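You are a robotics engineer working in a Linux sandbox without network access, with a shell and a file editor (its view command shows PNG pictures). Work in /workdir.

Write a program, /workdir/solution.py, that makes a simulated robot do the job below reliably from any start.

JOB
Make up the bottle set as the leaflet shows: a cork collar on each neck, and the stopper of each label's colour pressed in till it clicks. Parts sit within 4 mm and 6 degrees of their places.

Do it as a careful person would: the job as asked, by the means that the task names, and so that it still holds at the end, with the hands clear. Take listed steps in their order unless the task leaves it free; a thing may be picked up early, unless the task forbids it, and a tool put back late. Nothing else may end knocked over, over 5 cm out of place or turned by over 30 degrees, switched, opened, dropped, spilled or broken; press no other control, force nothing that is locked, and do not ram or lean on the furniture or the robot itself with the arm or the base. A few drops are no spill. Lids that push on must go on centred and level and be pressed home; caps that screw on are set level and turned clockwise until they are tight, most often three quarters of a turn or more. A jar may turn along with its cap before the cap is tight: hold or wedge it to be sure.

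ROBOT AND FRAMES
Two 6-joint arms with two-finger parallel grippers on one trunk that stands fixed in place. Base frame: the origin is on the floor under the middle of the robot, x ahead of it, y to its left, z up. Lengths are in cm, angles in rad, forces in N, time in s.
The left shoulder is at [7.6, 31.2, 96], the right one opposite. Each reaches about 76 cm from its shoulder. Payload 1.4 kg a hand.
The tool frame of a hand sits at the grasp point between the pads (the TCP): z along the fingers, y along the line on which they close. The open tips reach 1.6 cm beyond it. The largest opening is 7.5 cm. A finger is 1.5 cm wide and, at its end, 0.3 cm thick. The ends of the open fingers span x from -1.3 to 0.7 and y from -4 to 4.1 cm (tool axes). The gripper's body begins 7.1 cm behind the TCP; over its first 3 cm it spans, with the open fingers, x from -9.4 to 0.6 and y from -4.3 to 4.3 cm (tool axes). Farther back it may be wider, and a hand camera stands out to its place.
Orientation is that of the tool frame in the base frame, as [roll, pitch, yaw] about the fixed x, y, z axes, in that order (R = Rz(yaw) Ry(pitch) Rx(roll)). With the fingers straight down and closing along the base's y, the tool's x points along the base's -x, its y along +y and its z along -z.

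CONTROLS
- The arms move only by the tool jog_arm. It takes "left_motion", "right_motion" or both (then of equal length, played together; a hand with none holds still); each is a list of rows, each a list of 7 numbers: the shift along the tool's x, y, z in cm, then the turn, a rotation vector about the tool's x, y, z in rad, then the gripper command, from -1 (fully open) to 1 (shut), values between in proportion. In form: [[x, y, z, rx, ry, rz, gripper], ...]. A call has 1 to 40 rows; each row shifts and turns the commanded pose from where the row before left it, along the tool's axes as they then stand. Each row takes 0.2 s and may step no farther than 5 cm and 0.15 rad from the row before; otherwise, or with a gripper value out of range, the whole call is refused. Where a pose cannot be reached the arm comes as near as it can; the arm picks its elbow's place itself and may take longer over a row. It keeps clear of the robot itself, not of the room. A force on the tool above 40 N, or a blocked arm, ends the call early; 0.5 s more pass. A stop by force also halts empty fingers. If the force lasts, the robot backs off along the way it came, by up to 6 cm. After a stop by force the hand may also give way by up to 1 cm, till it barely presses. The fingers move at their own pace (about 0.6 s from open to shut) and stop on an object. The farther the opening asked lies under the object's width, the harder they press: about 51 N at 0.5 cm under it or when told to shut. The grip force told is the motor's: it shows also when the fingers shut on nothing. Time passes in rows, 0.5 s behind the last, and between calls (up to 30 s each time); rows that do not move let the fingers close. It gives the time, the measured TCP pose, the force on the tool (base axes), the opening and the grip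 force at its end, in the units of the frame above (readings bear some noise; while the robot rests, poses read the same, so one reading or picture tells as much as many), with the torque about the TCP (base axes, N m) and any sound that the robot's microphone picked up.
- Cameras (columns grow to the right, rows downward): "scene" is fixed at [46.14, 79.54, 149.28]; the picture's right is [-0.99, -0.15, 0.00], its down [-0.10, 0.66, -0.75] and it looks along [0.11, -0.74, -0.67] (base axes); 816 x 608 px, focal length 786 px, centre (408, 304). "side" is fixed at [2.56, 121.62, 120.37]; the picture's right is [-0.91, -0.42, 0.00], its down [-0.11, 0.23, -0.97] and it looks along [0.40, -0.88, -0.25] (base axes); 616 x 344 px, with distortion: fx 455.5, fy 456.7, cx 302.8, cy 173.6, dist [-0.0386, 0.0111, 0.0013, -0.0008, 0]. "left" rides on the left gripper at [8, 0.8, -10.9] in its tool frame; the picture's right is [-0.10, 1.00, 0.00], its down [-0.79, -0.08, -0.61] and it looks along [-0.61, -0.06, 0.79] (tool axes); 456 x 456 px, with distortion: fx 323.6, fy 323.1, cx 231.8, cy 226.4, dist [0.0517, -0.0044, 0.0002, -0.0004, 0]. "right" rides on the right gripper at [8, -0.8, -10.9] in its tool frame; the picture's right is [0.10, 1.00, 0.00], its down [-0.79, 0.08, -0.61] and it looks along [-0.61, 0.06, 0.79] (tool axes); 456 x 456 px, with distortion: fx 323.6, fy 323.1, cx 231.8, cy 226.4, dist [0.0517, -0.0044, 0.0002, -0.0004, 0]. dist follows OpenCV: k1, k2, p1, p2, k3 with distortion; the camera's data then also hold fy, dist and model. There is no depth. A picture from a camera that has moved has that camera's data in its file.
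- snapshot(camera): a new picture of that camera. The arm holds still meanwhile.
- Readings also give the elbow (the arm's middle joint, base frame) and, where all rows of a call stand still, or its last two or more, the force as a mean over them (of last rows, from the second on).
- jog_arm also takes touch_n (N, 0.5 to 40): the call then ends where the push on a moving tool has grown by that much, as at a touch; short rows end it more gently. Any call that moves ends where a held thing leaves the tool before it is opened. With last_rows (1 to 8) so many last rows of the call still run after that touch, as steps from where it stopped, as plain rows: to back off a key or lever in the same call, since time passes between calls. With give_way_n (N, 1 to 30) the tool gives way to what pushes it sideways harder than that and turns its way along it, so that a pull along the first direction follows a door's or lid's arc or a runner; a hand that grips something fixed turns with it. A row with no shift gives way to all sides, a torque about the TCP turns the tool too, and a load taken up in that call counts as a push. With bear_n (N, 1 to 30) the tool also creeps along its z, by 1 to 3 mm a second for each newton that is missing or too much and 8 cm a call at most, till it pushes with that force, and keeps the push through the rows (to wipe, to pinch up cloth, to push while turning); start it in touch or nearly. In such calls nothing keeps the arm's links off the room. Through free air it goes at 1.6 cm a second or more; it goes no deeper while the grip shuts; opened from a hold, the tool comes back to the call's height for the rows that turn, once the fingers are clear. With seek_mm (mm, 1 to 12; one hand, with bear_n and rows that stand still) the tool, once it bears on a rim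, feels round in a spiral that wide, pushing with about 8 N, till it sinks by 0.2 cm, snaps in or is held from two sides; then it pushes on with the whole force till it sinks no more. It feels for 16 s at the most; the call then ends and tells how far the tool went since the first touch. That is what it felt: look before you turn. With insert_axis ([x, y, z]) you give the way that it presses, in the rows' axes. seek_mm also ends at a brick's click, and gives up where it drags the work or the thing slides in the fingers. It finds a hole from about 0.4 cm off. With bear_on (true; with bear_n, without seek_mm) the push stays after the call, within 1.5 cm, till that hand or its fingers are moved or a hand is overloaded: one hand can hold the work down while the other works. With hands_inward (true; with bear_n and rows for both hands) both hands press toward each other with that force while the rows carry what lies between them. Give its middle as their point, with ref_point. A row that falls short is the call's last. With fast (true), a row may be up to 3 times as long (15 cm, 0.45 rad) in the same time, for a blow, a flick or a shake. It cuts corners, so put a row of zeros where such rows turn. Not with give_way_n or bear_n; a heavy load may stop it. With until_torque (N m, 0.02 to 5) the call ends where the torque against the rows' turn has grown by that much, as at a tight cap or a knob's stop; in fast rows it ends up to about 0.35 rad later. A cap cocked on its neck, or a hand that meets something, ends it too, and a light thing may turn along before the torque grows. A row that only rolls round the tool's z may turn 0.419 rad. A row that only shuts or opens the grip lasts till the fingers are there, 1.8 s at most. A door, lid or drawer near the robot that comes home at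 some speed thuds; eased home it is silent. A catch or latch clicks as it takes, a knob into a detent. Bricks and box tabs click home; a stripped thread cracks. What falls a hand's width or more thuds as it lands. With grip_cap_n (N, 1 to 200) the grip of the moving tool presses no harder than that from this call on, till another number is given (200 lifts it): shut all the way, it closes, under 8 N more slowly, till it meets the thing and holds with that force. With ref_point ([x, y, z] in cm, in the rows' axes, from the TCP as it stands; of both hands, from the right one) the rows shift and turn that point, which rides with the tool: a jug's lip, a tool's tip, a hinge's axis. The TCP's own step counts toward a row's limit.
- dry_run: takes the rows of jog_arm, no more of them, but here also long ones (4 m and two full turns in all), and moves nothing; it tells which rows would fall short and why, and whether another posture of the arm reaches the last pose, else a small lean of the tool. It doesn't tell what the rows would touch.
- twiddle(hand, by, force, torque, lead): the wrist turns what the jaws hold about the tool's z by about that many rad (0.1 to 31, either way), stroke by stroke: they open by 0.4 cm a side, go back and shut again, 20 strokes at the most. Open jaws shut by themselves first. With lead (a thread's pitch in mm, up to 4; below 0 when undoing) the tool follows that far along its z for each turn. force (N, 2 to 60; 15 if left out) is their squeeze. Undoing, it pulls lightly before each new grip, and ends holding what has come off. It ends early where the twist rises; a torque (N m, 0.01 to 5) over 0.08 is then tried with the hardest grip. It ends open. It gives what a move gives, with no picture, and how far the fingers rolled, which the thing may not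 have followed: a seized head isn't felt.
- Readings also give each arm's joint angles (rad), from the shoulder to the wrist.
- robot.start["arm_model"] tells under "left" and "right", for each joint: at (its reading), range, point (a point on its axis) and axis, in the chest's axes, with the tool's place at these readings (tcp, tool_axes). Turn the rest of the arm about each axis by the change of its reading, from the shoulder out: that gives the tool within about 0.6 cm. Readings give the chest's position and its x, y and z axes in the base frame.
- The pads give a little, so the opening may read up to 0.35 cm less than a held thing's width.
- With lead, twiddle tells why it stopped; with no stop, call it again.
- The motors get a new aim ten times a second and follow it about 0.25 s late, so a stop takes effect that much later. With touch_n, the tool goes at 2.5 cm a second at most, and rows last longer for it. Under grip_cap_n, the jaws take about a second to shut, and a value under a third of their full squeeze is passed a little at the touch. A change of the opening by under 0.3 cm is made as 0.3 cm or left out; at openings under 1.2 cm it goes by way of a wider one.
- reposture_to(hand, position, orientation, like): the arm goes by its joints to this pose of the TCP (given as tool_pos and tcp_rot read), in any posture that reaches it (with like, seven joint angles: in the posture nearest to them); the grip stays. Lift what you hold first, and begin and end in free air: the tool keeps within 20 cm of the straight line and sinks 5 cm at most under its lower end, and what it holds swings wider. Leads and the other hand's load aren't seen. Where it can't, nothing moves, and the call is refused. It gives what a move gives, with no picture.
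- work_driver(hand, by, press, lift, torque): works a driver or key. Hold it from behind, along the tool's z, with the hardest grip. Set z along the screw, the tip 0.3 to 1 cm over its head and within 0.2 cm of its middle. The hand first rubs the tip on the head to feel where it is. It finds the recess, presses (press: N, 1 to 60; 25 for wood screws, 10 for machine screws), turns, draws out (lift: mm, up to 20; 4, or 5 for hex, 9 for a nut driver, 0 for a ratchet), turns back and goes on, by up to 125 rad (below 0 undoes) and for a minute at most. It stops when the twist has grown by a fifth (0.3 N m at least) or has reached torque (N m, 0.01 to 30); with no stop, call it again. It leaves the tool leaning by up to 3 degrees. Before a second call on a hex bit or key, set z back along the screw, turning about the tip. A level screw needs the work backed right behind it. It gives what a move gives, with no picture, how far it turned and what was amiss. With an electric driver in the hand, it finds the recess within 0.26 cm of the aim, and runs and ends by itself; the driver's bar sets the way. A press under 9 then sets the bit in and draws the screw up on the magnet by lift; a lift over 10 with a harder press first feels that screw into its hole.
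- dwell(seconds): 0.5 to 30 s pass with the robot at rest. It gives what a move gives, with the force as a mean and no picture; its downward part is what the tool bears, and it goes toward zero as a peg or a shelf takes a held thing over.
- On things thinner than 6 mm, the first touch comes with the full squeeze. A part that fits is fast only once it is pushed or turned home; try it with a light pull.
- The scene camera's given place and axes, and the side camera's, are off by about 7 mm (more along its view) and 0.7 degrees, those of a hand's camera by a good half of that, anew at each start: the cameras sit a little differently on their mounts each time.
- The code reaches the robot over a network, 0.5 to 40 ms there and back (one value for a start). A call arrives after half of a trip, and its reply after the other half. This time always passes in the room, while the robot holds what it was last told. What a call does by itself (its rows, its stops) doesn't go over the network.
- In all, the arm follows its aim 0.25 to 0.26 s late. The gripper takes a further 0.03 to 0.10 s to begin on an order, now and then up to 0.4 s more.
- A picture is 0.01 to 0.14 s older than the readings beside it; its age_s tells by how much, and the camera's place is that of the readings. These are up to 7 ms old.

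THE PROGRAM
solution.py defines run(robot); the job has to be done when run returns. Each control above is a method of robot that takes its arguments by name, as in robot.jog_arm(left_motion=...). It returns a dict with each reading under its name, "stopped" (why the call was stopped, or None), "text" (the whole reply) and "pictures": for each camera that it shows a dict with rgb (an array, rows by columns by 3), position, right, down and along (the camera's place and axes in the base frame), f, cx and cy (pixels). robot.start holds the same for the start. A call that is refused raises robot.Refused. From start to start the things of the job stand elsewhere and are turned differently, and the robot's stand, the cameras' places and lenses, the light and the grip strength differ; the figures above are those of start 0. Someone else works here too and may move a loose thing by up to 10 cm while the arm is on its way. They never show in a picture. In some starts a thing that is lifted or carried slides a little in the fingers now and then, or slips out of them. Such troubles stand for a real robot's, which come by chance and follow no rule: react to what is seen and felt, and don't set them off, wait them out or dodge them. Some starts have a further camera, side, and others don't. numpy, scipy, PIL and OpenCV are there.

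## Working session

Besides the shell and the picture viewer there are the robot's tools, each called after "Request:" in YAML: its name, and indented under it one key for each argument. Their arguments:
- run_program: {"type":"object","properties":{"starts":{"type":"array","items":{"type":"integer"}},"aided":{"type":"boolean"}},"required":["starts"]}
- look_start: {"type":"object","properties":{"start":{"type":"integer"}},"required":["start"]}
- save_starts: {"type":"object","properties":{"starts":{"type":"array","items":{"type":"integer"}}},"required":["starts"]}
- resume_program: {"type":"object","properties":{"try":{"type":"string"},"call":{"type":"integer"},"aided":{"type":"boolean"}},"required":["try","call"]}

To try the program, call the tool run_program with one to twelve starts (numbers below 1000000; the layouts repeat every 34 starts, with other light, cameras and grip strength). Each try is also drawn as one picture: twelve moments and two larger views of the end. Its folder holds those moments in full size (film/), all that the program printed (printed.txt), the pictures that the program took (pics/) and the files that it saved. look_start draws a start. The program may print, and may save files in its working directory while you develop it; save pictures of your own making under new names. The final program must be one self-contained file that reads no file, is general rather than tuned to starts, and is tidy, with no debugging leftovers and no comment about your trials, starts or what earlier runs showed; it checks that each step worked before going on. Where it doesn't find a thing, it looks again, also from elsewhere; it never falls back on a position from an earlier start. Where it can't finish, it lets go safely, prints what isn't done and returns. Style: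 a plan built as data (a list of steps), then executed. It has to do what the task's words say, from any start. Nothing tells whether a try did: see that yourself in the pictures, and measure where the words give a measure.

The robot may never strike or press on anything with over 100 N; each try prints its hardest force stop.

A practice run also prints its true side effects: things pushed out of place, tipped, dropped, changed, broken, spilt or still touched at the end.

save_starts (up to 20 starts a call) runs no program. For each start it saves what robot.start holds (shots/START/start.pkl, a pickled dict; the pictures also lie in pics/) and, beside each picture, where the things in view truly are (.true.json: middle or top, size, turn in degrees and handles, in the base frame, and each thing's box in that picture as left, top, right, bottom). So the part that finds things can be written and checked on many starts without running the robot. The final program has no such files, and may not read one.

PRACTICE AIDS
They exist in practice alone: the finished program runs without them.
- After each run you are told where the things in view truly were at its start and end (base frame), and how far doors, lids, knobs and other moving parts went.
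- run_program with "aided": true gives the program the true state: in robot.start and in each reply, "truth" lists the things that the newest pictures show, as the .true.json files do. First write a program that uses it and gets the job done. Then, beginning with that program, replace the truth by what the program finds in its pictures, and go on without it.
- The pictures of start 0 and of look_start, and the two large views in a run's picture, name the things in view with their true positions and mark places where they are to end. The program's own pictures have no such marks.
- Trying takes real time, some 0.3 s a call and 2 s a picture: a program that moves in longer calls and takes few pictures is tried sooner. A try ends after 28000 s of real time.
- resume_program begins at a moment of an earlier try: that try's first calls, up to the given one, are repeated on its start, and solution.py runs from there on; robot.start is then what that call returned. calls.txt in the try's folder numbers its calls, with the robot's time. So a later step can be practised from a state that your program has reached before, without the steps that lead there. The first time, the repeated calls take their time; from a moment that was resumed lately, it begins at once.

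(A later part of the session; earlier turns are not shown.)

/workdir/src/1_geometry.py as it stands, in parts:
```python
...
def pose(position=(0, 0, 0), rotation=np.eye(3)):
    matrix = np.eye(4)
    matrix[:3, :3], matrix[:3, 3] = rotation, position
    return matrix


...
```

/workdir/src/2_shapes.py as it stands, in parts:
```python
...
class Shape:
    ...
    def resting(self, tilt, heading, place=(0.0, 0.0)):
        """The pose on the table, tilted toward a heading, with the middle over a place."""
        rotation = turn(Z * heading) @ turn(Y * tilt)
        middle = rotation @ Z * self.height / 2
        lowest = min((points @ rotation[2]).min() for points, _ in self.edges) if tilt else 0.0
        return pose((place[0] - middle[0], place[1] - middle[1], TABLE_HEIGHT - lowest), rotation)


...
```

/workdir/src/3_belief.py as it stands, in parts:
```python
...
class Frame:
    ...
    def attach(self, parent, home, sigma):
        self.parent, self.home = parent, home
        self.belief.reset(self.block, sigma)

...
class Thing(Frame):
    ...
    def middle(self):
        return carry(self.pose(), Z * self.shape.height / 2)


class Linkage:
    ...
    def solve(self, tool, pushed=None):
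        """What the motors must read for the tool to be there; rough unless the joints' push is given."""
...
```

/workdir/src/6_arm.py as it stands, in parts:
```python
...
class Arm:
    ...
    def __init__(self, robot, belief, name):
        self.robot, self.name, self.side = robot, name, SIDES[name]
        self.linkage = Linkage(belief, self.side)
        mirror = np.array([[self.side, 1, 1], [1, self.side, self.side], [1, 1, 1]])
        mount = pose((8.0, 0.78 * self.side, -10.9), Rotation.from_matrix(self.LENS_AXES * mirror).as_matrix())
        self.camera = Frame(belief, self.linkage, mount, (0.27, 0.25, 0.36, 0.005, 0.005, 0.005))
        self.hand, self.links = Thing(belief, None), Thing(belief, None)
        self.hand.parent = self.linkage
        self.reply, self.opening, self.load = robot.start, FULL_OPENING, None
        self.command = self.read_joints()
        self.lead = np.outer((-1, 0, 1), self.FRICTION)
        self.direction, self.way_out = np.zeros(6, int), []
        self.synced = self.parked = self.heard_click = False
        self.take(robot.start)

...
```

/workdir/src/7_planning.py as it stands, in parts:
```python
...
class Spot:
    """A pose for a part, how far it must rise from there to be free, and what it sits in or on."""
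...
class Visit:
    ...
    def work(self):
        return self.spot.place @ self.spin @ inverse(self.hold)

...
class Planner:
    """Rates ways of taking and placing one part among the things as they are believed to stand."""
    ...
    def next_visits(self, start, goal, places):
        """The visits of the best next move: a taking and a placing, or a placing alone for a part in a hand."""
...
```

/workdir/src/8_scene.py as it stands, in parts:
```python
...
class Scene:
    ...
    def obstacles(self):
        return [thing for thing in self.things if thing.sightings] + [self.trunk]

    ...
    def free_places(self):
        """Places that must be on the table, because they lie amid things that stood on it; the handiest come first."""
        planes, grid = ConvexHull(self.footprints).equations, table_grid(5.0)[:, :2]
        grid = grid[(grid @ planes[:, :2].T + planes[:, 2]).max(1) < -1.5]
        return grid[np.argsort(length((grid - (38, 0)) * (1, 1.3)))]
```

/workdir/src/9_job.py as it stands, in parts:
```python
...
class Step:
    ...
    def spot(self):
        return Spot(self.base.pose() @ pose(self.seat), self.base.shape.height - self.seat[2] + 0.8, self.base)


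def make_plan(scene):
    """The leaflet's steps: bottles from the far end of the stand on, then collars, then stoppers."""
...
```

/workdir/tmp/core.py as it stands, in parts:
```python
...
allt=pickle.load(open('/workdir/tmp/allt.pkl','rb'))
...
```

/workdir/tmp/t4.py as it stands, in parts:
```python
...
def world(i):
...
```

```bash
cd /workdir; cat src/7_planning.py src/8_scene.py
```

```text
# ------------------------------------------------------------------ planning

CEILING = TABLE_HEIGHT + 16.0
PITCHES = np.radians(np.r_[-55:61:5, 130:151:5, -150:-129:5])
SPINS = [pose(rotation=turn(Z * angle)) for angle in np.radians(np.arange(0, 360, 10))]
PINCH = np.array([0.0, 0.0, 0.9])
RELAY_COST = 2.5
GRIP_HEIGHT = {"bottle": 5.4, "collar": 0.95, "stopper": 2.8}


def hold_for(shape, pitch, pinch=PINCH):
    """The pose in the tool's frame of a round part that is gripped at a pitch to its axis."""
    rotation = tool_rotation(0, pitch).T
    return pose(pinch - rotation @ Z * GRIP_HEIGHT[shape.name], rotation)


def hand_balls(opening):
    """Centres and radii of balls that stand for the hand, in the tool's frame."""
    balls = []
    for z, sign in itertools.product((1.4, 0.4, -0.6, -1.6, -3, -4.4, -5.8, -7.1), (1, -1)):
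        back, thick = np.interp(-z, (-1.6, 0, 7.1), (-0.5, -1.9, -8)), np.interp(-z, (-1.4, 1.3, 7.1), (0.3, 0.7, 3.1))
        balls += [(x, sign * (opening / 2 + y), z, 0) for x in (0.7, back / 2, back) for y in (0, thick)]
    balls += [(x, y, -8.3, 1.5) for x in (-8, -5.6, -3.2, -0.8) for y in (-3.2, 0, 3.2)]
    balls += [(-4.4, 0, z, 3) for z in (-12, -15, -18)] + [(-9.5, 0, -19.5, 4)]
    balls += [(x, 0, -12.5, 1.1) for x in (0, 2, 4, 6)] + [(8.85, y, -12, 1.7) for y in (-0.8, 0.8)]
    return np.array(balls)


def part_balls(shape, hold):
    """The same for a part whose pose in the tool's frame is hold."""
    points = np.vstack([ring(solid.radius + 0.05, z, count=10)[0] for solid in shape.solids
                        for z in np.linspace(solid.low, solid.high, 2 + int((solid.high - solid.low) / 3))])
    return np.c_[carry(hold, points), np.zeros(len(points))]


def lowest(balls, tool):
    return (balls[:, :3] @ tool[2, :3] - balls[:, 3]).min() + tool[2, 3]


@dataclass
class Spot:
    """A pose for a part, how far it must rise from there to be free, and what it sits in or on."""
    place: np.ndarray
    rise: float = 1.2
    base: Thing = None


@dataclass
class Visit:
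    """A way for a hand down to a spot: from the perch to the lifted pose, then straight down to its work."""
    arm: Arm
    spot: Spot
    spin: np.ndarray
    hold: np.ndarray
    opening: float
    cost: float = 0.0
    lifted: np.ndarray = None
    perch: np.ndarray = None

    def work(self):
        return self.spot.place @ self.spin @ inverse(self.hold)

    def resembles(self, other):
        step = inverse(self.work()) @ other.work()
        return self.arm is other.arm and length(step[:3, 3]) < 2 and length(turn_vector(step[:3, :3])) < 0.3


class Planner:
    """Rates ways of taking and placing one part among the things as they are believed to stand."""

    def __init__(self, arms, obstacles, part, play=2.2, barred=()):
        self.arms, self.part, self.barred = arms, part, barred
        self.opening = 2 * part.shape.radius + play
        self.hand = hand_balls(self.opening)
        self.obstacles = [(thing, inverse(thing.pose()), thing.position()) for thing in obstacles if thing is not part]

    def clearance(self, centres, radii, skip=()):
        least = np.inf
        for thing, back, position in self.obstacles:
            near = length(centres[:, :2] - position[:2]) - radii < thing.shape.radius + 3 + 9 * (abs(back[2, 2]) < 0.9)
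            if thing not in skip and near.any():
                least = min(least, (thing.shape.distance(carry(back, centres[near])) - radii[near]).min())
        return least

    def sweep(self, balls, start, end, skip=()):
        """The least clearance of balls on a straight way."""
        shift = end[:3, 3] - start[:3, 3]
        centres = carry(start, balls[:, :3]) + np.linspace(0, 1, int(length(shift) / 1.2) + 2)[:, None, None] * shift
        return self.clearance(centres.reshape(-1, 3), np.tile(balls[:, 3], len(centres)), skip)

    @staticmethod
    def posture_cost(joints):
        if joints is None or joint_margin(joints) < 0.06 or joints[2] < 0.5 or abs(joints[0]) > 1.9:
            return np.inf
        return (max(0, 0.2 - joint_margin(joints)) * 8 + max(0, 0.9 - joints[2]) * 4
                + 0.5 * (joints[4] - np.pi / 2) ** 2 + 0.1 * joints[5] ** 2)

    def complete(self, visit):
        """Adds the best way out, and the cost of tight gaps and of a blocked view; false if there is none."""
        work, base = visit.work(), visit.spot.base
        visit.lifted = shifted(work, Z * visit.spot.rise)
        points = forward(visit.arm.side, visit.arm.linkage.solve(work))[1]
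        forearm = self.clearance(np.linspace(points[2], points[4], 8), np.full(8, 4.0))
        gap = min(self.sweep(self.hand, work, visit.lifted), forearm)
        if gap < 0.3 or any(visit.resembles(other) for other in self.barred):
            return False
        held = part_balls(self.part.shape, visit.hold)
        target = carry(visit.spot.place, [Z * self.part.shape.height / 2])
        climb = max(CEILING - lowest(np.vstack([self.hand, held]), visit.lifted), 3.0)
        ways = []
        for lean in (1.0, 0.5, 0.0):
            way = Z * (1 - lean) - work[:3, 2] * lean
            perch = shifted(visit.lifted, way * climb / way[2])
            posture = max(self.posture_cost(visit.arm.linkage.solve(place)) for place in (visit.lifted, perch))
            if np.isfinite(posture):
                tight = min(gap, self.sweep(self.hand, visit.lifted, perch), self.sweep(held, visit.lifted, perch, [base]) + 0.3)
                eyes = [carry(place, (8, 0, -10.9)) for place in (visit.lifted, perch)]
                blocked = np.mean([any(thing.shape.hides(carry(back, target), carry(back, eye), 0.4).any()
                                       for thing, back, _ in self.obstacles if not base or not (thing is base or thing.rides(base)))
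                                   for eye in eyes])
                if tight >= 0.3:
                    ways.append((0.3 * posture + 1.5 * max(0, 1.8 - tight) ** 2 + 1.5 * blocked + 0.3 * (1 - lean), perch))
                    if tight > 1.8 and not blocked:
                        break
        if ways:
            extra, visit.perch = min(ways, key=lambda way: way[0])
            visit.cost += extra
        return bool(ways)

    def visit(self, arm, spot, hold, bound=np.inf):
        """The best workable visit to a spot with the part held so, if one costs less than the bound."""
        options, best = [], None
        for spin in SPINS:
            visit = Visit(arm, spot, spin, hold, self.opening)
            work = visit.work()
            if (work[2, 2] < -0.45 and abs(work[2, 1]) < 0.25 and lowest(self.hand, work) > TABLE_HEIGHT - 0.1
                    and lowest(self.hand[self.hand[:, 2] < -3], work) > TABLE_HEIGHT + 0.8):
                visit.cost = self.posture_cost(arm.linkage.solve(work)) + 4 * abs(work[2, 1])
                options.append(visit)
        for visit in sorted(options, key=lambda option: option.cost):
            if visit.cost < bound - 0.15 and self.complete(visit) and visit.cost < bound:
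                best, bound = visit, visit.cost
        return best

    def transfer(self, start, goal, bound=np.inf):
        """The cost and the visits of the cheapest way from start to goal in one grip."""
        best = bound, []
        for pitch, arm in itertools.product(sorted(PITCHES, key=lambda pitch: abs(pitch - 0.25)), self.arms):
            awkward, hold = (5 if goal.base else 1) * min(abs(pitch - 0.25), 1.3) ** 2, hold_for(self.part.shape, pitch)
            placing = self.visit(arm, goal, hold, best[0] - awkward) if awkward < best[0] - 0.15 else None
            taking = self.visit(arm, start, hold, best[0] - awkward - placing.cost) if placing else None
            if taking:
                best = awkward + placing.cost + taking.cost, [taking, placing]
        return best

    def stations(self, goal, places, tier):
        """Where the part may go next, with the cost of going on: the goal, then standing rests, then lying ones."""
        if tier == 0:
            return [(0.0, goal)]
        shape = self.part.shape
        room = 3.0 + (shape.radius if tier == 1 else shape.height / 2 + 1)
        free = [place for place in places if self.clearance(np.array([[*place, TABLE_HEIGHT + 1]]), np.array([room - 3])) > 2.5]
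        rests = [Spot(shape.resting(0, 0, place)) for place in free[:12 if tier == 1 else 3]]
        if tier == 1:
            return [(RELAY_COST + self.transfer(rest, goal)[0], rest) for rest in rests]
        stations = []
        for rest, heading in itertools.product(rests, np.radians(np.arange(0, 360, 45))):
            onward = 2 * RELAY_COST + self.transfer(Spot(shape.resting(shape.tilts[1], heading, rest.place[:2, 3])), rest)[0]
            stations += [(onward + tilt, Spot(shape.resting(tilt, heading, rest.place[:2, 3]))) for tilt in (shape.tilts[1], 1.8)]
        return stations

    def next_visits(self, start, goal, places):
        """The visits of the best next move: a taking and a placing, or a placing alone for a part in a hand."""
        holder = next((arm for arm in self.arms if arm.load is self.part), None)
        least, best = np.inf, []
        for tier in range(3):
            if least < (0, RELAY_COST + 1, np.inf)[tier]:
                break
            for onward, spot in sorted(self.stations(goal, places, tier), key=lambda station: station[0]):
                if onward >= least:
                    break
                if holder:
                    visit = self.visit(holder, spot, self.part.local(), least - onward)
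                    cost, visits = (visit.cost, [visit]) if visit else (np.inf, [])
                else:
                    cost, visits = self.transfer(start, spot, least - onward)
                if visits:
                    least, best = onward + cost, visits
        return best


# ------------------------------------------------------------------ the scene

SET = (("green", "red"), ("brown", "black"), ("blue", "white"), ("clear", "yellow"))  # glass and label, from the left


class Scene:
    """All that is known of the table, kept up to date from pictures."""

    def __init__(self, robot):
        self.robot, self.belief = robot, Belief()
        belief, pictures = self.belief, robot.start["pictures"]
        self.arms = [Arm(robot, belief, name) for name in SIDES]
        fixed = pictures["scene"]
        axes = Rotation.from_matrix(np.c_[fixed["right"], fixed["down"], fixed["along"]]).as_matrix()
        self.cameras = {arm.name: arm.camera for arm in self.arms}
        self.cameras["scene"] = Frame(belief, None, pose(fixed["position"], axes), [0.7] * 3 + [0.01] * 3)
        self.trunk, self.leaflet = Thing(belief, TRUNK), Thing(belief, LEAFLET, paints=("ink", "white"))
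        self.stand = Thing(belief, STAND, paints=("dark wood", "hollow", "table"))
        self.holder = Thing(belief, HOLDER, paints=("pale wood", "hollow", "table"))
        self.bottles = [Thing(belief, BOTTLE, glass, (label, glass)) for glass, label in SET]
        self.stoppers = [Thing(belief, STOPPER, label, (label, "cork")) for _, label in SET]
        self.collars = [Thing(belief, COLLAR, "cork", ("cork",)) for _ in SET]
        for kind in (self.bottles, self.stoppers):
            for thing in kind:
                thing.rivals = [other.paints for other in kind if other is not thing]
        self.things = [self.stand, self.holder, self.leaflet, *self.bottles, *self.stoppers, *self.collars]
        self.plate_evidence, self.thorough, self.footprints = 0.0, False, []
        for arm in self.arms:
            track(Picture(pictures[arm.name], arm.camera), [arm.hand], [])

    def obstacles(self):
        return [thing for thing in self.things if thing.sightings] + [self.trunk]

    def blockers(self):
        return self.obstacles() + [body for arm in self.arms for body in (arm.hand, arm.links)]

    def look(self, camera):
        """Takes a picture and brings the belief up to date; returns the things that turned up in a new place."""
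        picture = Picture(self.robot.snapshot(camera=camera)["pictures"][camera], self.cameras[camera])
        for arm in self.arms:
            if arm.load and arm.name == camera:
                self.watch_load(picture, arm)
        loads = [arm.load for arm in self.arms]
        standing = [thing for thing in self.things if thing.sightings and thing is not self.leaflet and thing not in loads]
        merits = {}
        for thing, trace in track(picture, standing, self.blockers()).items():
            if trace.share > 0.5 and steep(picture, thing.middle()):
                merits[thing] = trace.support * paint_match(picture, thing, self.blockers())
                thing.missed = merits[thing] < 0.18
                thing.sightings += (merits[thing] > 0.3) - (thing.missed and thing.sightings == 1)
        turned_up = []
        for thing in self.things:
            doubtful = not thing.sightings or thing.missed or merits.get(thing, 1) < 0.45
            if doubtful and thing.parent is None and self.search(picture, thing, merits.get(thing, 0)):
                turned_up.append(thing)
        if self.stand.sightings and not self.stand.missed:
            self.read_plate(picture)
        return turned_up

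    def watch_load(self, picture, arm):
        """Finds how the part now sits between the fingers, where it may have slid."""
        part, down = arm.load, -arm.pose()[2, :3]
        swing = np.r_[np.cross(Y, part.local()[:3, 3] - PINCH), Y]
        for slide, angle in ((0.08, 0.012), (0.6, 0.15)):
            self.belief.loosen(part.block, np.c_[np.r_[down * slide, 0, 0, 0], np.r_[X * slide / 3, 0, 0, 0], swing * angle])
            trace = track(picture, [part], self.blockers()).get(part)
            part.missed = trace is None or trace.support < 0.4
            if not part.missed:
                return

    def search(self, picture, thing, merit_now):
        """Looks for a thing that is not where it was; tells whether it turned up somewhere else."""
        known = thing.sightings or thing.missed
        blockers = [blocker for blocker in self.blockers() if blocker is not thing and not blocker.missed]
        tilts = thing.shape.tilts if known or self.thorough else thing.shape.tilts[:1]
        merit, place = find(picture, thing, blockers, tilts, 15.0 if thing.sightings else np.inf)
        if merit < max(0.36 if self.thorough else 0.45, merit_now + 0.15):
            return False
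        step = inverse(thing.pose()) @ place
        moved = not thing.sightings or length(step[:3, 3]) > 0.7 or step[2, 2] < 0.95
        doubts = slack(thing.shape, place, 5.0, 0.3) if thing is not self.leaflet else (5, 5, 1, 0.04, 0.04, 0.3)
        thing.attach(None, place, doubts)
        thing.sightings, thing.missed = 1 if moved else thing.sightings, False
        drop = fit(self.belief, [Trace(picture, thing, blockers + [thing])], self.belief.mean.copy(), (2, 2))[0]
        self.belief.cov = self.belief.cov - drop
        if thing is self.stand and moved:
            self.plate_evidence = min(self.plate_evidence, 0.1)
        return moved

    def read_plate(self, picture):
        """Weighs which long side of the stand bears the brass plate, and keeps that side toward the stand's -y."""
        place, eye = self.stand.pose(), picture.camera.position()
        for sign in (1, -1):
            middle, ends = (carry(place, [(x, -3.85 * sign, z) for x in xs for z in (1.1, 1.5, 1.9)])
                            for xs in ((-4, -3, -1.5, 0, 1.5, 3, 4), (-12, -9, -7, 7, 9, 12)))
            middle, ends = (points[picture.covers(points) & ~hidden(points, eye, self.blockers(), self.stand)]
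                            for points in (middle, ends))
            squareness = -sign * unit(eye - place[:3, 3]) @ place[:3, 1]
            if len(middle) >= 9 and len(ends) >= 6 and squareness > 0.2:
                brass = picture.likeness("brass", middle).mean() - picture.likeness("brass", ends).mean()
                self.plate_evidence += sign * (brass - 0.2) * min(1, squareness / 0.4)
        if self.plate_evidence < 0:
            self.stand.home, self.plate_evidence = self.stand.home @ HALF_TURN, -self.plate_evidence

    def lose(self, thing):
        """Gives up the pose of a thing, but keeps its last place to search from."""
        thing.attach(None, thing.pose(), np.zeros(6))
        thing.sightings, thing.missed = 0, True

    def free_places(self):
        """Places that must be on the table, because they lie amid things that stood on it; the handiest come first."""
        planes, grid = ConvexHull(self.footprints).equations, table_grid(5.0)[:, :2]
        grid = grid[(grid @ planes[:, :2].T + planes[:, 2]).max(1) < -1.5]
        return grid[np.argsort(length((grid - (38, 0)) * (1, 1.3)))]
```

```bash
cd /workdir; cat src/9_job.py; cat tmp/core.py; cat tmp/t4.py
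```

```text
# ------------------------------------------------------------------ the job

@dataclass
class Step:
    """Puts a part into its seat, which is given as the place of its foot in the frame of its base."""
    stage: int
    words: str
    part: Thing
    base: Thing
    seat: tuple
    clicks: bool = False
    needs: list = field(default_factory=list)
    done: bool = False

    def spot(self):
        return Spot(self.base.pose() @ pose(self.seat), self.base.shape.height - self.seat[2] + 0.8, self.base)


def make_plan(scene):
    """The leaflet's steps: bottles from the far end of the stand on, then collars, then stoppers."""
    holes = carry(scene.stand.pose(), np.outer(HOLES, X))
    far_first = np.argsort(-length(holes - arm_root(1)))
    collars = sorted(scene.collars, key=lambda collar: collar.position()[1])
    bottles, rings, stoppers = [], [], []
    for index in far_first:
        bottle, stopper = scene.bottles[index], scene.stoppers[index]
        collar = collars[list(np.argsort(holes[:, 1])).index(index)]
        bottles.append(Step(1, f"stand the {bottle.name} in its hole", bottle, scene.stand, (HOLES[index], 0, 0.8)))
        rings.append(Step(2, f"put a collar on the {bottle.name}", collar, bottle, (0, 0, 7.8), needs=bottles[-1:]))
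        stoppers.append(Step(3, f"press the {stopper.name} into the {bottle.name}", stopper, bottle, (0, 0, 9.3),
                             clicks=True, needs=[bottles[-1], rings[-1]]))
    return bottles + rings + stoppers


class Job:
    """Carries out steps with the arms, checking each move against pictures and readings."""
    AIMS = ((0, 0), (0, 0), (0.15, 0), (-0.1, 0.12), (-0.1, -0.12), (0.25, 0.1))

    def __init__(self, robot):
        self.scene = Scene(robot)
        self.arms, self.belief, self.barred = self.scene.arms, self.scene.belief, []

    # moving about

    @staticmethod
    def lookout(arm, heading, radius, height, pitch):
        place = arm_root(arm.side) * (1, 1, 0) + (radius * np.cos(heading), radius * np.sin(heading), height)
        return pose(place, tool_rotation(heading, pitch))

    def home(self, arm):
        return self.lookout(arm, 0.7 * arm.side, 17, 104, 0.17)

    def route(self, arm, goal):
        """Joint readings that lead to a high pose above the things, drawn in as far as the leaflet requires."""
        balls = np.vstack([hand_balls(FULL_OPENING), *([part_balls(arm.load.shape, arm.load.local())] if arm.load else [])])
        tall = Planner(self.arms, [thing for thing in self.scene.obstacles() if thing.shape in (LEAFLET, TRUNK)], arm.load or self.scene.bottles[0])
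        end, drawn_in, routes = arm.linkage.solve(goal), arm.linkage.solve(self.lookout(arm, 0, 25, 104, 0.3)), []
        for pull in (0.0, 0.4, 1.0):
            route, gap = [], np.inf
            for share in np.linspace(0, 1, 13)[1:-1]:
                joints = arm.joints + share * (end - arm.joints)
                joints[1:4] += pull * min(1, 3 * share, 3 - 3 * share) * (drawn_in - joints)[1:4]
                tool = arm.linkage.pose_at(joints)
                joints[1] -= max(0, CEILING - 0.5 - lowest(balls, tool)) / length(tool[:2, 3] - arm_root(arm.side)[:2])
                gap = min(gap, tall.clearance(carry(arm.linkage.pose_at(joints), balls[:, :3]), balls[:, 3]))
                route.append(joints)
            routes.append((min(gap, 2.5) - 0.2 * pull, route + [end]))
        return max(routes, key=lambda option: option[0])[1]

    def travel(self, arm, goal):
        self.clear_for(arm)
        arm.sync()
        arm.parked = False
        arm.follow(self.route(arm, goal))

    def park(self, arm):
        if not arm.parked:
            arm.sync()
            arm.follow(self.route(arm, self.home(arm)))
            arm.parked = True

    def clear_for(self, arm):
        for other in self.arms:
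            if other is not arm:
                self.park(other)

    # looking

    def look_at(self, target, arm, swing=0.0, radius=None):
        """Points a hand's camera at a place on the table and takes a picture."""
        way = target[:2] - arm_root(arm.side)[:2]
        heading, pitch = np.clip(np.arctan2(way[1], way[0]) + swing, -1.3, 1.3), np.interp(length(way), (20, 60), (-0.08, 0.3))
        goal = self.lookout(arm, heading, radius or np.clip(length(way) - 17, 17, 42), 104, pitch)
        self.clear_for(arm)
        if arm.passes(self.route(arm, goal)):
            self.travel(arm, goal)
            self.scene.look(arm.name)

    def look_over(self):
        """Takes a picture of the whole table with the arms out of the way."""
        self.clear_for(None)
        self.scene.look("scene")

    def locate(self, thing, enough=1):
        """Looks from more and more places till a thing has been seen often enough."""
        last, arms = thing.position(), sorted(self.arms, key=lambda arm: length(thing.position() - arm_root(arm.side)))
        near = [(last, arms[0], 0.0), (last, arms[1], 0.0), (last, arms[0], 0.3), (last, arms[0], -0.3)]
        sweep = [(np.array([x, y * arm.side]), arm, 0.0) for arm in arms
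                 for x, y in ((25, 55), (55, 50), (62, 22), (55, -5), (30, 0), (27, 28))]
        looks = [lambda view=view: self.look_at(*view) for view in (near if last.any() else []) + sweep]
        looks.insert(1 if last.any() else 0, self.look_over)
        for count, look in enumerate(looks):
            if thing.sightings >= enough and not thing.missed:
                break
            self.scene.thorough = count > 0
            if count == 5 and thing.parent is None and thing is not self.scene.stand:
                self.scene.lose(thing)
            look()
        self.scene.thorough = False
        return thing.sightings >= enough and not thing.missed

    def survey(self):
        """Finds all things, and the front of the stand."""
        scene = self.scene
        self.look_over()
        for arm in self.arms:
            for heading in (-0.6, 0.25):
                self.travel(arm, self.lookout(arm, heading * arm.side, 22, 106, 0.35))
                scene.look(arm.name)
        for thing in scene.things:
            self.locate(thing, 1 if thing is scene.leaflet else 2)
        scene.footprints = [thing.position()[:2] for thing in scene.things if thing.sightings]
        if not scene.stand.sightings:
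            raise Setback("the stand is nowhere to be seen")
        for arm, radius in itertools.product(self.arms, (17, 30)):
            if scene.plate_evidence < 0.3:
                self.look_at(scene.stand.position(), arm, radius=radius)
        if scene.plate_evidence < 0.05:
            raise Setback("the front of the stand cannot be told")

    def check(self, arm, thing):
        """Takes a picture with a hand's camera; the work goes on only if all is as it was planned for."""
        for moved in self.scene.look(arm.name):
            if moved is thing or (thing and thing.rides(moved)) or length((moved.position() - arm.pose()[:3, 3])[:2]) < 25:
                raise Setback(f"the {moved.name} is not where it was")
        for doubtful in (thing, self.scene.stand if thing and thing.rides(self.scene.stand) else None):
            if doubtful and doubtful.missed:
                raise Setback(f"the {doubtful.name} is not to be seen")

    # handling

    def plan_move(self, step):
        """The visits of the next move of a step's part that the robot can follow."""
        part = step.part
        for play in (2.2, 2.2, 2.2, 2.2, 1.2, 1.2, 1.2):
            planner = Planner(self.arms, self.scene.obstacles(), part, play, self.barred)
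            start = Spot(part.pose(), step.spot().rise, step.base) if part.parent is step.base else Spot(part.pose())
            visits = planner.next_visits(start, step.spot(), self.scene.free_places())
            if not visits:
                continue
            arm = visits[0].arm
            self.clear_for(arm)
            refused = [visit for visit in visits if not arm.passes(
                self.route(arm, visit.perch) + arm.straight(visit.perch, visit.lifted) + arm.straight(visit.lifted, visit.work()))]
            if not refused:
                return visits
            self.barred += refused
        raise Setback(f"no hand has a way for the {part.name}")

    def come_to(self, visit, thing):
        self.travel(visit.arm, visit.perch)
        self.check(visit.arm, thing)
        visit.arm.way_out = [visit.lifted, visit.perch]

    def take(self, part, visit):
        arm = visit.arm

        def work(height=0.0):
            return shifted(part.pose() @ visit.spin @ inverse(visit.hold), Z * height)

        arm.opening = visit.opening
        self.come_to(visit, part)
        arm.glide(work(visit.spot.rise), work(0.5))
        self.check(arm, part)
        for _ in range(3):
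            arm.glide(work(), free=False)
            error = carry(inverse(work()) @ arm.pose(), PINCH) - PINCH
            if length(error) < 0.25:
                break
        if length(error) > 0.6:
            self.barred.append(visit)
            raise Setback(f"the hand did not get down to the {part.name}")
        arm.set_opening(0)
        if not arm.holds(part.shape):
            arm.set_opening(visit.opening)
            part.missed = True
            raise Setback(f"the fingers did not close on the {part.name}")
        seen = inverse(arm.pose()) @ part.pose()
        pinch = carry(seen, Z * GRIP_HEIGHT[part.shape.name]) * (1, 0, 1)
        part.attach(arm.linkage, hold_for(part.shape, np.arctan2(-seen[0, 2], -seen[2, 2]), pinch), (0.1, 0.04, 0.06, 0.008, 0.02, 0))
        arm.load = part
        arm.withdraw()
        self.scene.look(arm.name)

    def let_go(self, visit, base, place, doubts):
        arm, part = visit.arm, visit.arm.load
        arm.ease()
        arm.load = None
        part.attach(base, place, doubts)
        arm.set_opening(visit.opening)
        arm.withdraw()

    def set_down(self, part, visit):
        """Leaves the part on the table, to be taken again in another way."""
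        arm, place = visit.arm, visit.spot.place @ visit.spin
        self.come_to(visit, None)
        arm.glide(shifted(place @ inverse(part.local()), Z * 1.2), shifted(place @ inverse(part.local()), Z * 0.7))
        self.check(arm, None)
        arm.glide(shifted(place @ inverse(part.local()), -Z * 0.15), free=False)
        arm.press(arm.command, 1.5)
        place[:2, 3] = part.position()[:2]
        self.let_go(visit, None, place, slack(part.shape, place, 0.3, 0.1))
        self.scene.look(arm.name)

    def jostle(self, base):
        """Allows for what a touch may have done to the stand and to a bottle in it."""
        self.belief.loosen(self.scene.stand.block, (0.06, 0.06, 0, 0, 0, 0.004))
        if base.shape is BOTTLE:
            self.belief.loosen(base.block, (0.04, 0.04, 0, 0.002, 0.002, 0))

    def seat(self, step, visit):
        """Lowers the held part into its seat, presses it home and lets go."""
        arm, part, base = visit.arm, step.part, step.base
        rim = base.shape.height - step.seat[2]

        def work(height):
            return base.pose() @ pose(step.seat + Z * height) @ visit.spin @ inverse(part.local())

        def height():
            return carry(inverse(base.pose()), part.position())[2] - step.seat[2]

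        self.come_to(visit, base)
        arm.heard_click = False
        for aim in self.AIMS:
            arm.glide(work(rim + 1.8), work(rim + 0.8))
            self.check(arm, base)
            mouth = carry(base.pose(), step.seat + Z * rim)
            outward = unit((mouth - arm_root(arm.side)) * (1, 1, 0))
            mouth += (aim[0] + 0.03) * outward + aim[1] * np.cross(Z, outward)
            arm.line_up(part.local()[:3, 3], mouth, 0.12 if part.shape is BOTTLE else 0.07)
            arm.sink(part.local()[:3, 3], mouth[2] - 1.3)
            self.jostle(base)
            if height() < rim - 0.5:
                break
            arm.ease()
        else:
            self.barred.append(visit)
            raise Setback(f"the {part.name} does not find its way in")
        arm.glide(work(-0.1), pace=0.25, free=False)
        start = (arm.command + arm.at_ease()) / 2
        for force in range(6, 48, 5) if step.clicks else (4, 8, 12, 16):
            if arm.heard_click or arm.push > 32 or (not step.clicks and force > 4 and height() < 0.25):
                break
            arm.press(start, force)
        self.jostle(base)
        if not arm.heard_click if step.clicks else height() > 0.5:
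            arm.ease()
            raise Setback(f"the {part.name} does not go home")
        self.let_go(visit, base, pose(step.seat), (0.06, 0.06, 0.03, 0.003, 0.003, 0) if part.shape is BOTTLE else (0.08, 0.08, 0.15, 0.01, 0.01, 0))
        step.done = True
        self.scene.look(arm.name)

    def recover(self):
        """Brings the hands up after a setback, and notes what they no longer hold."""
        for arm in self.arms:
            for _ in range(4):
                if arm.load and not arm.holds(arm.load.shape):
                    self.scene.lose(arm.load)
                    arm.load = None
                try:
                    if arm.load:
                        arm.set_opening(0)
                    arm.withdraw()
                    break
                except Setback:
                    continue

    def attempt(self, step):
        """Makes the next move of a step."""
        held = any(arm.load is step.part for arm in self.arms)
        for thing in (self.scene.stand, *([] if held else [step.part])):
            if not self.locate(thing):
                raise Setback(f"the {thing.name} is nowhere to be seen")
        if not held:
            self.take(step.part, self.plan_move(step)[0])
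        visit = self.plan_move(step)[0]
        if visit.spot.base:
            self.seat(step, visit)
        else:
            self.set_down(step.part, visit)

    def execute(self, plan):
        for step in plan:
            for _ in range(8):
                if step.done or not all(need.done for need in step.needs):
                    break
                try:
                    self.attempt(step)
                except Setback as setback:
                    print(f"{step.words}: {setback}")
                    self.recover()
        self.clear_for(None)


def run(robot):
    job = Job(robot)
    job.survey()
    plan = make_plan(job.scene)
    job.execute(plan)
    for step in plan:
        if not step.done:
            print("not done:", step.words)
import glob,pickle,sys,time
for f in sorted(glob.glob('/workdir/src/[0-9]_*.py')): exec(compile(open(f).read(),f,'exec'))
np.set_printoptions(precision=3,suppress=True,linewidth=170)
allt=pickle.load(open('/workdir/tmp/allt.pkl','rb'))
def overlay(pic,traces,sc=2):
    im=cv2.resize(pic.rgb,None,fx=sc,fy=sc,interpolation=cv2.INTER_CUBIC)[...,::-1].copy()
    for t in traces:
        for u,o,s in zip(t.pixels,t.offsets,t.sharpness): cv2.circle(im,tuple(((u+.5)*sc-.5).round().astype(int)),1,(0,255,0) if s>.4 and abs(o)<1 else (0,0,255),-1)
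        cv2.putText(im,'%.2f'%t.support,tuple((t.pixels.mean(0)*sc).astype(int)),0,.45,(255,0,255),1)
    return im
def tile(ims,n,out='/workdir/tmp/a.png'):
    h=max(i.shape[0] for i in ims);w=max(i.shape[1] for i in ims)
    ims=[np.pad(i,((0,h-i.shape[0]),(0,w-i.shape[1]),(0,0))) for i in ims]
    while len(ims)%n: ims.append(ims[0]*0)
    cv2.imwrite(out,np.vstack([np.hstack(ims[k:k+n]) for k in range(0,len(ims),n)]))
def shape_of(n): return STAND if 'stand' in n else HOLDER if 'holder' in n else BOTTLE if 'l bottle' in n else COLLAR if 'collar' in n else STOPPER if 'l stopper' in n else None
def true_pose(t): return pose(t['centre'][:2]+[74],turn(Z*np.radians(t['yaw']+(90 if 'holder' in t['name'] else 0))))
from core import *
class Fake:
    def __init__(s,i): s.start=pickle.load(open(f'/workdir/shots/{i}/start.pkl','rb'))
def world(i):
    J=Job(Fake(i));S=J.scene;cs=list(S.collars)
    S.leaflet.attach(None,pose((60,5,74),turn(-Z*np.pi/2)),np.zeros(6))
    for t in allt[i]:
        sh=shape_of(t['name']) or LEAFLET;P=true_pose(t)@pose((0,-9.65*(sh is LEAFLET),0))
        th=cs.pop() if sh is COLLAR else [x for x in S.things if x.shape is sh and (not sh.walls or x.name.split()[0]==t['name'].split()[0])][0]
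        if t['tilt'] and sh.walls: P=sh.resting(sh.tilts[1],1.,P[:2,3])
        th.attach(None,P,np.zeros(6));th.sightings=2
    S.footprints=[t.position()[:2] for t in S.things if t.sightings];return J
if __name__=='__main__':
  h=hold_for(BOTTLE,.4);print(np.arctan2(-h[0,2],-h[2,2]))
  for i in map(int,sys.argv[1:]):
    J=world(i);S=J.scene;out=[];t0=time.time()
    for st in make_plan(S):
        o=''
        for k in range(4):
            for play in(2.2,1.2):
                v=Planner(J.arms,S.obstacles(),st.part,play).next_visits(Spot(st.part.pose()),st.spot(),S.free_places())
                if v: break
            if not v: o+='---';break
            o+='%s%+d%s'%(v[0].arm.name[0],round(np.degrees(np.arctan2(-v[0].hold[0,2],-v[0].hold[2,2]))),'*'*(play<2))+('(%.0f)'%(v[0].cost+v[1].cost) if v[0].cost+v[1].cost>1.5 else '')
            if v[1].spot.base: break
            st.part.attach(None,v[1].spot.place,np.zeros(6));o+='>'
        st.part.attach(st.base,pose(st.seat),np.zeros(6));out.append(o)
    print('%2d'%i,' '.join(out),'%.0fs'%(time.time()-t0),flush=True)
```

```bash
cd /workdir; sed -i 's/self.hand, self.links = Thing(belief, None), Thing(belief, None)/self.hand, self.links = Thing(belief, gripper(FULL_OPENING)), Thing(belief, Shape("arm", []))/' src/6_arm.py; export OMP_NUM_THREADS=1 OPENBLAS_NUM_THREADS=1; cd tmp; (timeout 550 python3 t4.py $(seq 0 16) > p1.txt 2>&1 &) ; timeout 550 python3 t4.py $(seq 17 33) > p2.txt 2>&1; sleep 5; cat p1.txt p2.txt
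```

```text
0.4
 0 l+30 l+25 l+20 l+35 r+35 l+45 l+45 --- l+35 r+45 l+35(3) l+20 91s
 1 l+15 l+15 r+15 l+15 l-10(2) r+20 r+15 r+15 l+35 r+20 r+15 r+15 9s
 2 l+30 l+20 l+15 l+15 r+25 r+30 l+25 r+45 r+25 l+20 l+15 l+15 6s
 3 l+15 l+25 l+15 l+15 r+30 r+45(2) r+45*(5)>r+50*(8) l+40(2) l+15 r+50 l+45 l+35 167s
 4 l+30 l+20 l+15 l+15 r+20 r+15 r+15 r+15 r+30 r+15 r+15 l+15 8s
 5 l+15 l+15 l+15 l+15 r+25 r+35>l+20 r+35 r+40>l+15 r+30 l+40 l+15 l+15 63s
 6 l+15 l+15 l+15 l+15 r+20 r+35 l+20 l+15 l+10 r+35 l+15 r+30>l+15 10s
 7 l+20 l+15 l+15 l+15 r+15 r+25 l+15 r+30 r+15 r+15 r+20 l+25 8s
 8 l+15 l+15 l+15 l+15 r+25 r+25 r+35 l+15 r+20 r+25 l+15 l+30 7s
 9 l+30 l+25 l+20 l+45 r+35 l+30 r+40>l+20 l+20 r+35 r+45(2) l+20 l+20 27s
10 l+30 l+20 l+15 l+15 r+30 r+35 l+30 l+15 r+40 r+40 r+45 l+15 5s
11 l+15 l+15 l+15 l+15 l+15 l+20 l+15 l+20 r+25 l+15 l+15 l+15 5s
12 l+20 l+15 l+15 l+15 r+40 r+30 l+20 l+15 l+45(4) r+30 l+15 r+20 25s
13 l+30 l+20 l+15 l+15 l+35 r+30 r+15 r+15 r+40 r+25 r+15 l+15 5s
14 l+15 l+15 l+15 l+15 r+15 r+45 l+15 l+30 r+15 r+30 r+25 l+15 9s
15 l+15 l+15 l+25 l+15 r+20>l+15 r+45 l+35 l+25 l+20 r+50 l+15 r+35 18s
16 l+15 l+15 l+15 l+15 r+25 r+35 l+15 l+40(2) l+25 l+15 l+35 l+20 8s
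0.4
17 l+30 l+25 l+25 l+25 l+30 l+35 r+25>l+25 l+45 l+35 l+30 r+55 l+25 10s
18 l+5 l+15 l+15 l+15 r+15 r+15 r+30 l+15 r+15 r-10 l+25 l+20 8s
19 l+25 l+20 l+30 l+40 r+15 r+20 r+30 r+45 r+15 l+20 l+15 r+45 6s
20 l+35 l+30 l+15 l+20 r+40 l+45 l+30 r+15>l+15 l+35 l+30 l+45 l+15 22s
21 l+30 l+25 r+30 l+15 r+40>l+35 l+20 r+30 r+20 l+40 l+25 r+30 r+25 12s
22 l+15 l+15 l+15 l+15 l+15 r+20 r+15 r+15 r+35 l+15 --- r+15 165s
23 l+10 l+5 l+15 l+15 r+15 r-10 r+15 r+15 l+15 r+15 r-10(2) r+20 13s
24 l+15 l+15 l+15 l+25 r+25 l+15 l+15 l+30 l+20 r+40 l+55 l+25 7s
25 l+20 l+20 l+15 l+15 r+30 r+35 l+15 l+30(4) r+30 r+40 r+50 l+15 37s
26 l+15 l+20 l+15 l+15 l+15 l+25 l+20 l+15 r+25 l+15 l+15 l+50 6s
27 l+50 l+40 l+30 l+40 r+45(3) r+30 l+30 l+25 --- r+30 r+40 l+25 92s
28 l+15 l+15 l+15 l+20 r+15 r+15 r+15 r+30 r+15 l+20 r+15 r+25 7s
29 l+15 l+15 l+15 l+15 r+45(2) l-5(3) l+15 l+30 r+45 r-20>l+15 r+30 r+20 56s
30 r+15 l+15 l+15 r+5 r+15 r+15 r+15 r+15 r+20 r+0 r+15 r+20 11s
31 l+40 l+25 l+15 l+15 l+45(2) r+40 r+30 r+20 r+15>l+45 l+30 r+30 r+30 6s
32 l+20 l+15 l+15 l+15 l+15 l+25 l+35 l+45 l+35 l+15 l+15 l+15 5s
33 l+20 l+15 l+15 l+25 r+25 r+30 l+30 l+15 l+35 l+15 l+15 l+15 5s
```

```bash
cd /workdir/tmp; export OMP_NUM_THREADS=1 OPENBLAS_NUM_THREADS=1; python3 - <<'E'
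from core import *
for i in (0,3,22,27,25,29):
    print(i)
    for t in allt[i]: print('   ',t['name'],np.round(t['centre'],1),t['yaw'],t['tilt'])
E
cat lay.py | head -30
```

```text
0
    bottle stand [56.3 14.  75.5] -88.0 0
    green trial bottle [66.7 22.  79.6] 125.0 0
    cork neck collar [ 55.6 -28.6  74.6] 179.0 0
    brown trial bottle [46.9 16.1 79.6] -170.0 0
    cork neck collar [ 73.4 -11.8  74.6] -84.0 0
    blue trial bottle [61.5 38.7 79.6] -123.0 0
    cork neck collar [ 49.2 -18.5  74.6] 67.0 0
    clear trial bottle [47.9 25.  79.6] 96.0 0
    cork neck collar [ 41.1 -24.   74.6] -106.0 0
    red trial stopper [43.3  8.3 75.7] -38.0 0
    black trial stopper [65.6 12.9 75.7] 120.0 0
    white trial stopper [ 67.2 -25.4  75.7] -17.0 0
    yellow trial stopper [ 41.1 -13.4  75.7] 167.0 0
3
    bottle stand [48.7 18.8 75.5] -87.0 0
    green trial bottle [37.4 24.3 79.6] -56.0 0
    cork neck collar [67.  17.7 74.6] 47.0 0
    brown trial bottle [39.1 40.1 79.6] -68.0 0
    cork neck collar [ 45.  -27.5  74.6] -94.0 0
    blue trial bottle [59.6 16.2 79.6] 130.0 0
    cork neck collar [ 72.4 -24.9  74.6] 32.0 0
    clear trial bottle [40.3 51.9 79.6] -150.0 0
    cork neck collar [ 68.5 -12.3  74.6] 49.0 0
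    red trial stopper [ 45.  -15.6  75.7] 69.0 0
    black trial stopper [ 51.3 -18.6  75.7] -74.0 0
    white trial stopper [67.7 -5.7 75.7] 162.0 0
    yellow trial stopper [36.5 10.4 75.7] -173.0 0
    stopper holder [50.  -3.5 75.2] -90.0 0
22
    bottle stand [35.7  9.8 75.5] 18.0 0
    green trial bottle [47.  26.3 79.6] -12.0 0
    cork neck collar [47.6 -9.8 74.6] -50.0 0
    brown trial bottle [44.5 41.9 79.6] 1.0 0
    cork neck collar [39.4 -7.3 74.6] 9.0 0
    blue trial bottle [31.6 27.5 79.6] -148.0 0
    cork neck collar [ 40.6 -26.7  74.6] 9.0 0
    clear trial bottle [35.8 38.3 79.6] 1.0 0
    cork neck collar [ 28.7 -30.7  74.6] 5.0 0
    red trial stopper [ 35.1 -37.8  75.7] -127.0 0
    black trial stopper [ 49.3 -16.3  75.4] -125.0 70
    white trial stopper [ 28.7 -10.5  75.7] 148.0 0
    yellow trial stopper [ 47.7 -35.4  75.7] -172.0 0
    stopper holder [ 35.  -18.5  75.2] -90.0 0
    leaflet [64.5 10.5 87.3] -91.0 0
27
    bottle stand [57.1 -0.5 75.5] -90.0 0
    green trial bottle [65.7  9.5 79.6] 6.0 0
    cork neck collar [ 42.1 -17.3  74.6] 83.0 0
    brown trial bottle [47.1  9.5 79.6] 99.0 0
    cork neck collar [ 70.7 -49.4  74.6] 140.0 0
    blue trial bottle [45.3 21.9 79.6] -63.0 0
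    cork neck collar [ 44.  -10.3  74.6] -15.0 0
    clear trial bottle [57.6 32.  79.6] -65.0 0
    cork neck collar [ 44.2 -37.3  74.6] 16.0 0
    red trial stopper [45.5  2.4 75.7] -164.0 0
    black trial stopper [ 55.1 -37.3  75.7] 83.0 0
    white trial stopper [ 50.5 -46.8  75.7] -152.0 0
    yellow trial stopper [72.2 -3.2 75.7] -1.0 0
    stopper holder [ 55.  -28.5  75.2] -90.0 0
25
    bottle stand [47.8 17.6 75.5] 96.0 0
    green trial bottle [59.3 41.6 79.6] 36.0 0
    cork neck collar [33.4  1.5 74.6] 147.0 0
    brown trial bottle [58.8 21.  79.6] -154.0 0
    cork neck collar [ 60.7 -18.   74.6] 168.0 0
    blue trial bottle [31.6 20.7 79.6] 7.0 0
    cork neck collar [57.5  3.5 74.6] -15.0 0
    clear trial bottle [31.9 37.8 79.6] 153.0 0
    cork neck collar [ 54.9 -28.6  74.6] -94.0 0
    red trial stopper [ 44.4 -19.   75.7] -152.0 0
    black trial stopper [ 42.1 -31.8  75.7] 128.0 0
    white trial stopper [ 67.  -26.1  75.7] -101.0 0
    yellow trial stopper [36.2 13.4 75.7] -105.0 0
    stopper holder [45.  -8.5 75.2] -90.0 0
29
    bottle stand [37.3 18.1 75.5] -3.0 0
    green trial bottle [33.7 57.  79.6] -122.0 0
    cork neck collar [ 22.4 -16.   74.6] 18.0 0
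    brown trial bottle [38.7 30.7 79.6] -153.0 0
    cork neck collar [56.3  1.4 74.6] 42.0 0
    blue trial bottle [32.7 42.5 79.6] -163.0 0
    cork neck collar [ 34.5 -31.7  74.6] -127.0 0
    clear trial bottle [30.2 31.1 79.6] 71.0 0
    cork neck collar [29.8  1.2 74.6] 16.0 0
    red trial stopper [ 30.2 -25.   75.7] 9.0 0
    black trial stopper [ 60.8 -23.6  75.7] 57.0 0
    white trial stopper [ 20.  -27.8  75.7] -115.0 0
    yellow trial stopper [ 61.5 -16.3  75.7] 179.0 0
    stopper holder [35.  -8.5 75.2] -90.0 0
    leaflet [71.7 17.3 87.3] -87.0 0
import pickle,numpy as np,cv2
allt=pickle.load(open('tmp/allt.pkl','rb'))
W,H=400,270
M=np.full((H*7,W*5,3),255,np.uint8)
col={'green':(0,150,0),'brown':(120,60,20),'blue':(0,0,255),'clear':(0,200,200),'red':(255,0,0),'black':(0,0,0),'white':(170,170,170),'yellow':(230,200,0),'cork':(230,140,60)}
for i in range(35):
    ox,oy=(i%5)*W,(i//5)*H
    f=lambda p:(int(ox+(62-p[1])*3.2),int(oy+(86-p[0])*3.2))
    cv2.rectangle(M,(ox,oy),(ox+W,oy+H),(0,0,0));cv2.putText(M,str(i),(ox+5,oy+20),0,.7,(0,0,0),2)
    for y in (30,-30): cv2.circle(M,f((6,y)),4,(255,0,255),-1)
    for t in allt[i]:
        c=np.array(t['centre'][:2])
        if t['name'] in('bottle stand','stopper holder','leaflet'):
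            a=np.radians(t['yaw']);u=np.array([np.cos(a),np.sin(a)]);v=np.array([-u[1],u[0]])
            cv2.polylines(M,[np.array([f(c+t['size'][0]/2*u*p+t['size'][1]/2*v*q) for p,q in[(1,1),(1,-1),(-1,-1),(-1,1)]])],True,(80,40,0),2 if 'stand' in t['name'] else 1)
            if 'stand' in t['name']:cv2.line(M,f(c-3.8*v-4*u),f(c-3.8*v+4*u),(255,200,0),4)
        else:
            cv2.circle(M,f(c),int(t['size'][0]*1.6),col[t['name'].split()[0]],-1 if 'stopper' in t['name'] else 2)
cv2.imwrite('tmp/lay.png',M[...,::-1])
for i in (12,22):
    for t in allt[i]: print(i,t)
```

```bash
cd /workdir; export OMP_NUM_THREADS=1 OPENBLAS_NUM_THREADS=1; sed -i 's/^PITCHES = .*/PITCHES = np.radians(np.r_[-60:61:5, 70:151:10, -150:-69:10])/' src/7_planning.py; cd tmp; sed -i 's/S.leaflet.attach(None,pose((60,5,74)/S.leaflet.attach(None,pose((max(t["centre"][0] for t in allt[i])+4,5,74)/' t4.py
cat > t7.py <<'E'
from t4 import *
i=int(sys.argv[1])
for head in np.radians(np.arange(0,360,45)):
    J=world(i);S=J.scene;t0=time.time();plan=make_plan(S)
    for st in plan:
        if abs(st.part.pose()[2,2])>.9: st.part.attach(st.base,pose(st.seat),np.zeros(6));continue
        st.part.attach(None,st.part.shape.resting(1.24,head,st.part.middle()[:2]),np.zeros(6));o=''
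        for k in range(4):
            for play in(2.2,1.2):
                v=Planner(J.arms,S.obstacles(),st.part,play).next_visits(Spot(st.part.pose()),st.spot(),S.free_places())
                if v: break
            if not v: o+='---';break
            o+='%s%+d%s'%(v[0].arm.name[0],round(np.degrees(np.arctan2(-v[0].hold[0,2],-v[0].hold[2,2]))),'*'*(play<2))+('(%.0f)'%(v[0].cost+v[1].cost) if v[0].cost+v[1].cost>1.5 else '')
            o+=' q%s q%s'%tuple(np.round(x.arm.linkage.solve(x.work())[3:],1) for x in v)
            if v[1].spot.base: break
            st.part.attach(None,v[1].spot.place,np.zeros(6));o+=' >%s '%np.round(v[1].spot.place[:3,2:].T.ravel(),1)
        print(i,np.degrees(head),o,'%.0fs'%(time.time()-t0),flush=True);break
E
(timeout 550 python3 t7.py 12 > p1.txt 2>&1; timeout 200 python3 t4.py 0 3 27 >> p1.txt ) & timeout 560 python3 t7.py 22 > p2.txt 2>&1; wait; cat p1.txt p2.txt
```

```text
Still running in the background as job /tmp/bash_jobs.1000/c5a4da83eddc (pid 3652).
```

```bash
cd /workdir/tmp; cat p1.txt p2.txt; cat /tmp/bash_jobs.1000/c5a4da83eddc/rc
```

```text
12 0.0 --- 132s
12 45.0 r+70(4) q[ 0.9  1.6 -0.3] q[0.7 1.5 1.5] >[ 0.7 -0.7  0.3 30.9  1.1 74.8] r+40 q[0.8 1.  1.3] q[0.6 1.6 0. ] 65s
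12 90.0 l-20(2) q[ 0.   0.9 -0.6] q[1.2 1.2 1.8] 17s
12 135.0 r+40(3) q[ 0.5  2.1 -1.6] q[0.6 1.6 0. ] 13s
12 180.0 --- 133s
12 225.0 --- 135s
12 270.0 r-45(4) q[ 0.5  1.1 -1.2] q[0.4 0.8 1.6] >[ 0.  0.  1. 37.  0. 74.] l+20 q[0.3 1.6 0.1] q[0.9 1.6 0. ] 20s
0.4
 0 l+30 l+25 l+20 l+35 r+35 l+45 l+45 --- l+35 r+45 l+35(3) l+20 102s
22 0.0 r+80(2) q[0.8 1.6 0.3] q[0.7 1.7 1.4] >[ 0.7 -0.7  0.3 35.9 -3.9 74.8] r+40 q[1.  1.1 1.1] q[ 0.1  1.5 -0. ] 65s
22 45.0 r+80(2) q[ 0.8  1.5 -0.4] q[0.7 1.7 1.4] >[ 0.7 -0.7  0.3 35.9 -3.9 74.8] r+40 q[1.  1.1 1.1] q[ 0.1  1.5 -0. ] 67s
22 90.0 --- 173s
22 135.0 --- 172s
22 180.0 r-30(5) q[-0.2  1.9  0.2] q[ 1.1  2.1 -1.5] 23s
22 225.0 r-45(4) q[ 0.2  1.3 -0.5] q[0.4 0.8 1.6] >[ 0.  0.  1. 37.  0. 74.] r+15 q[0.5 1.6 0.1] q[ 0.9  1.5 -0. ] 24s
0
```

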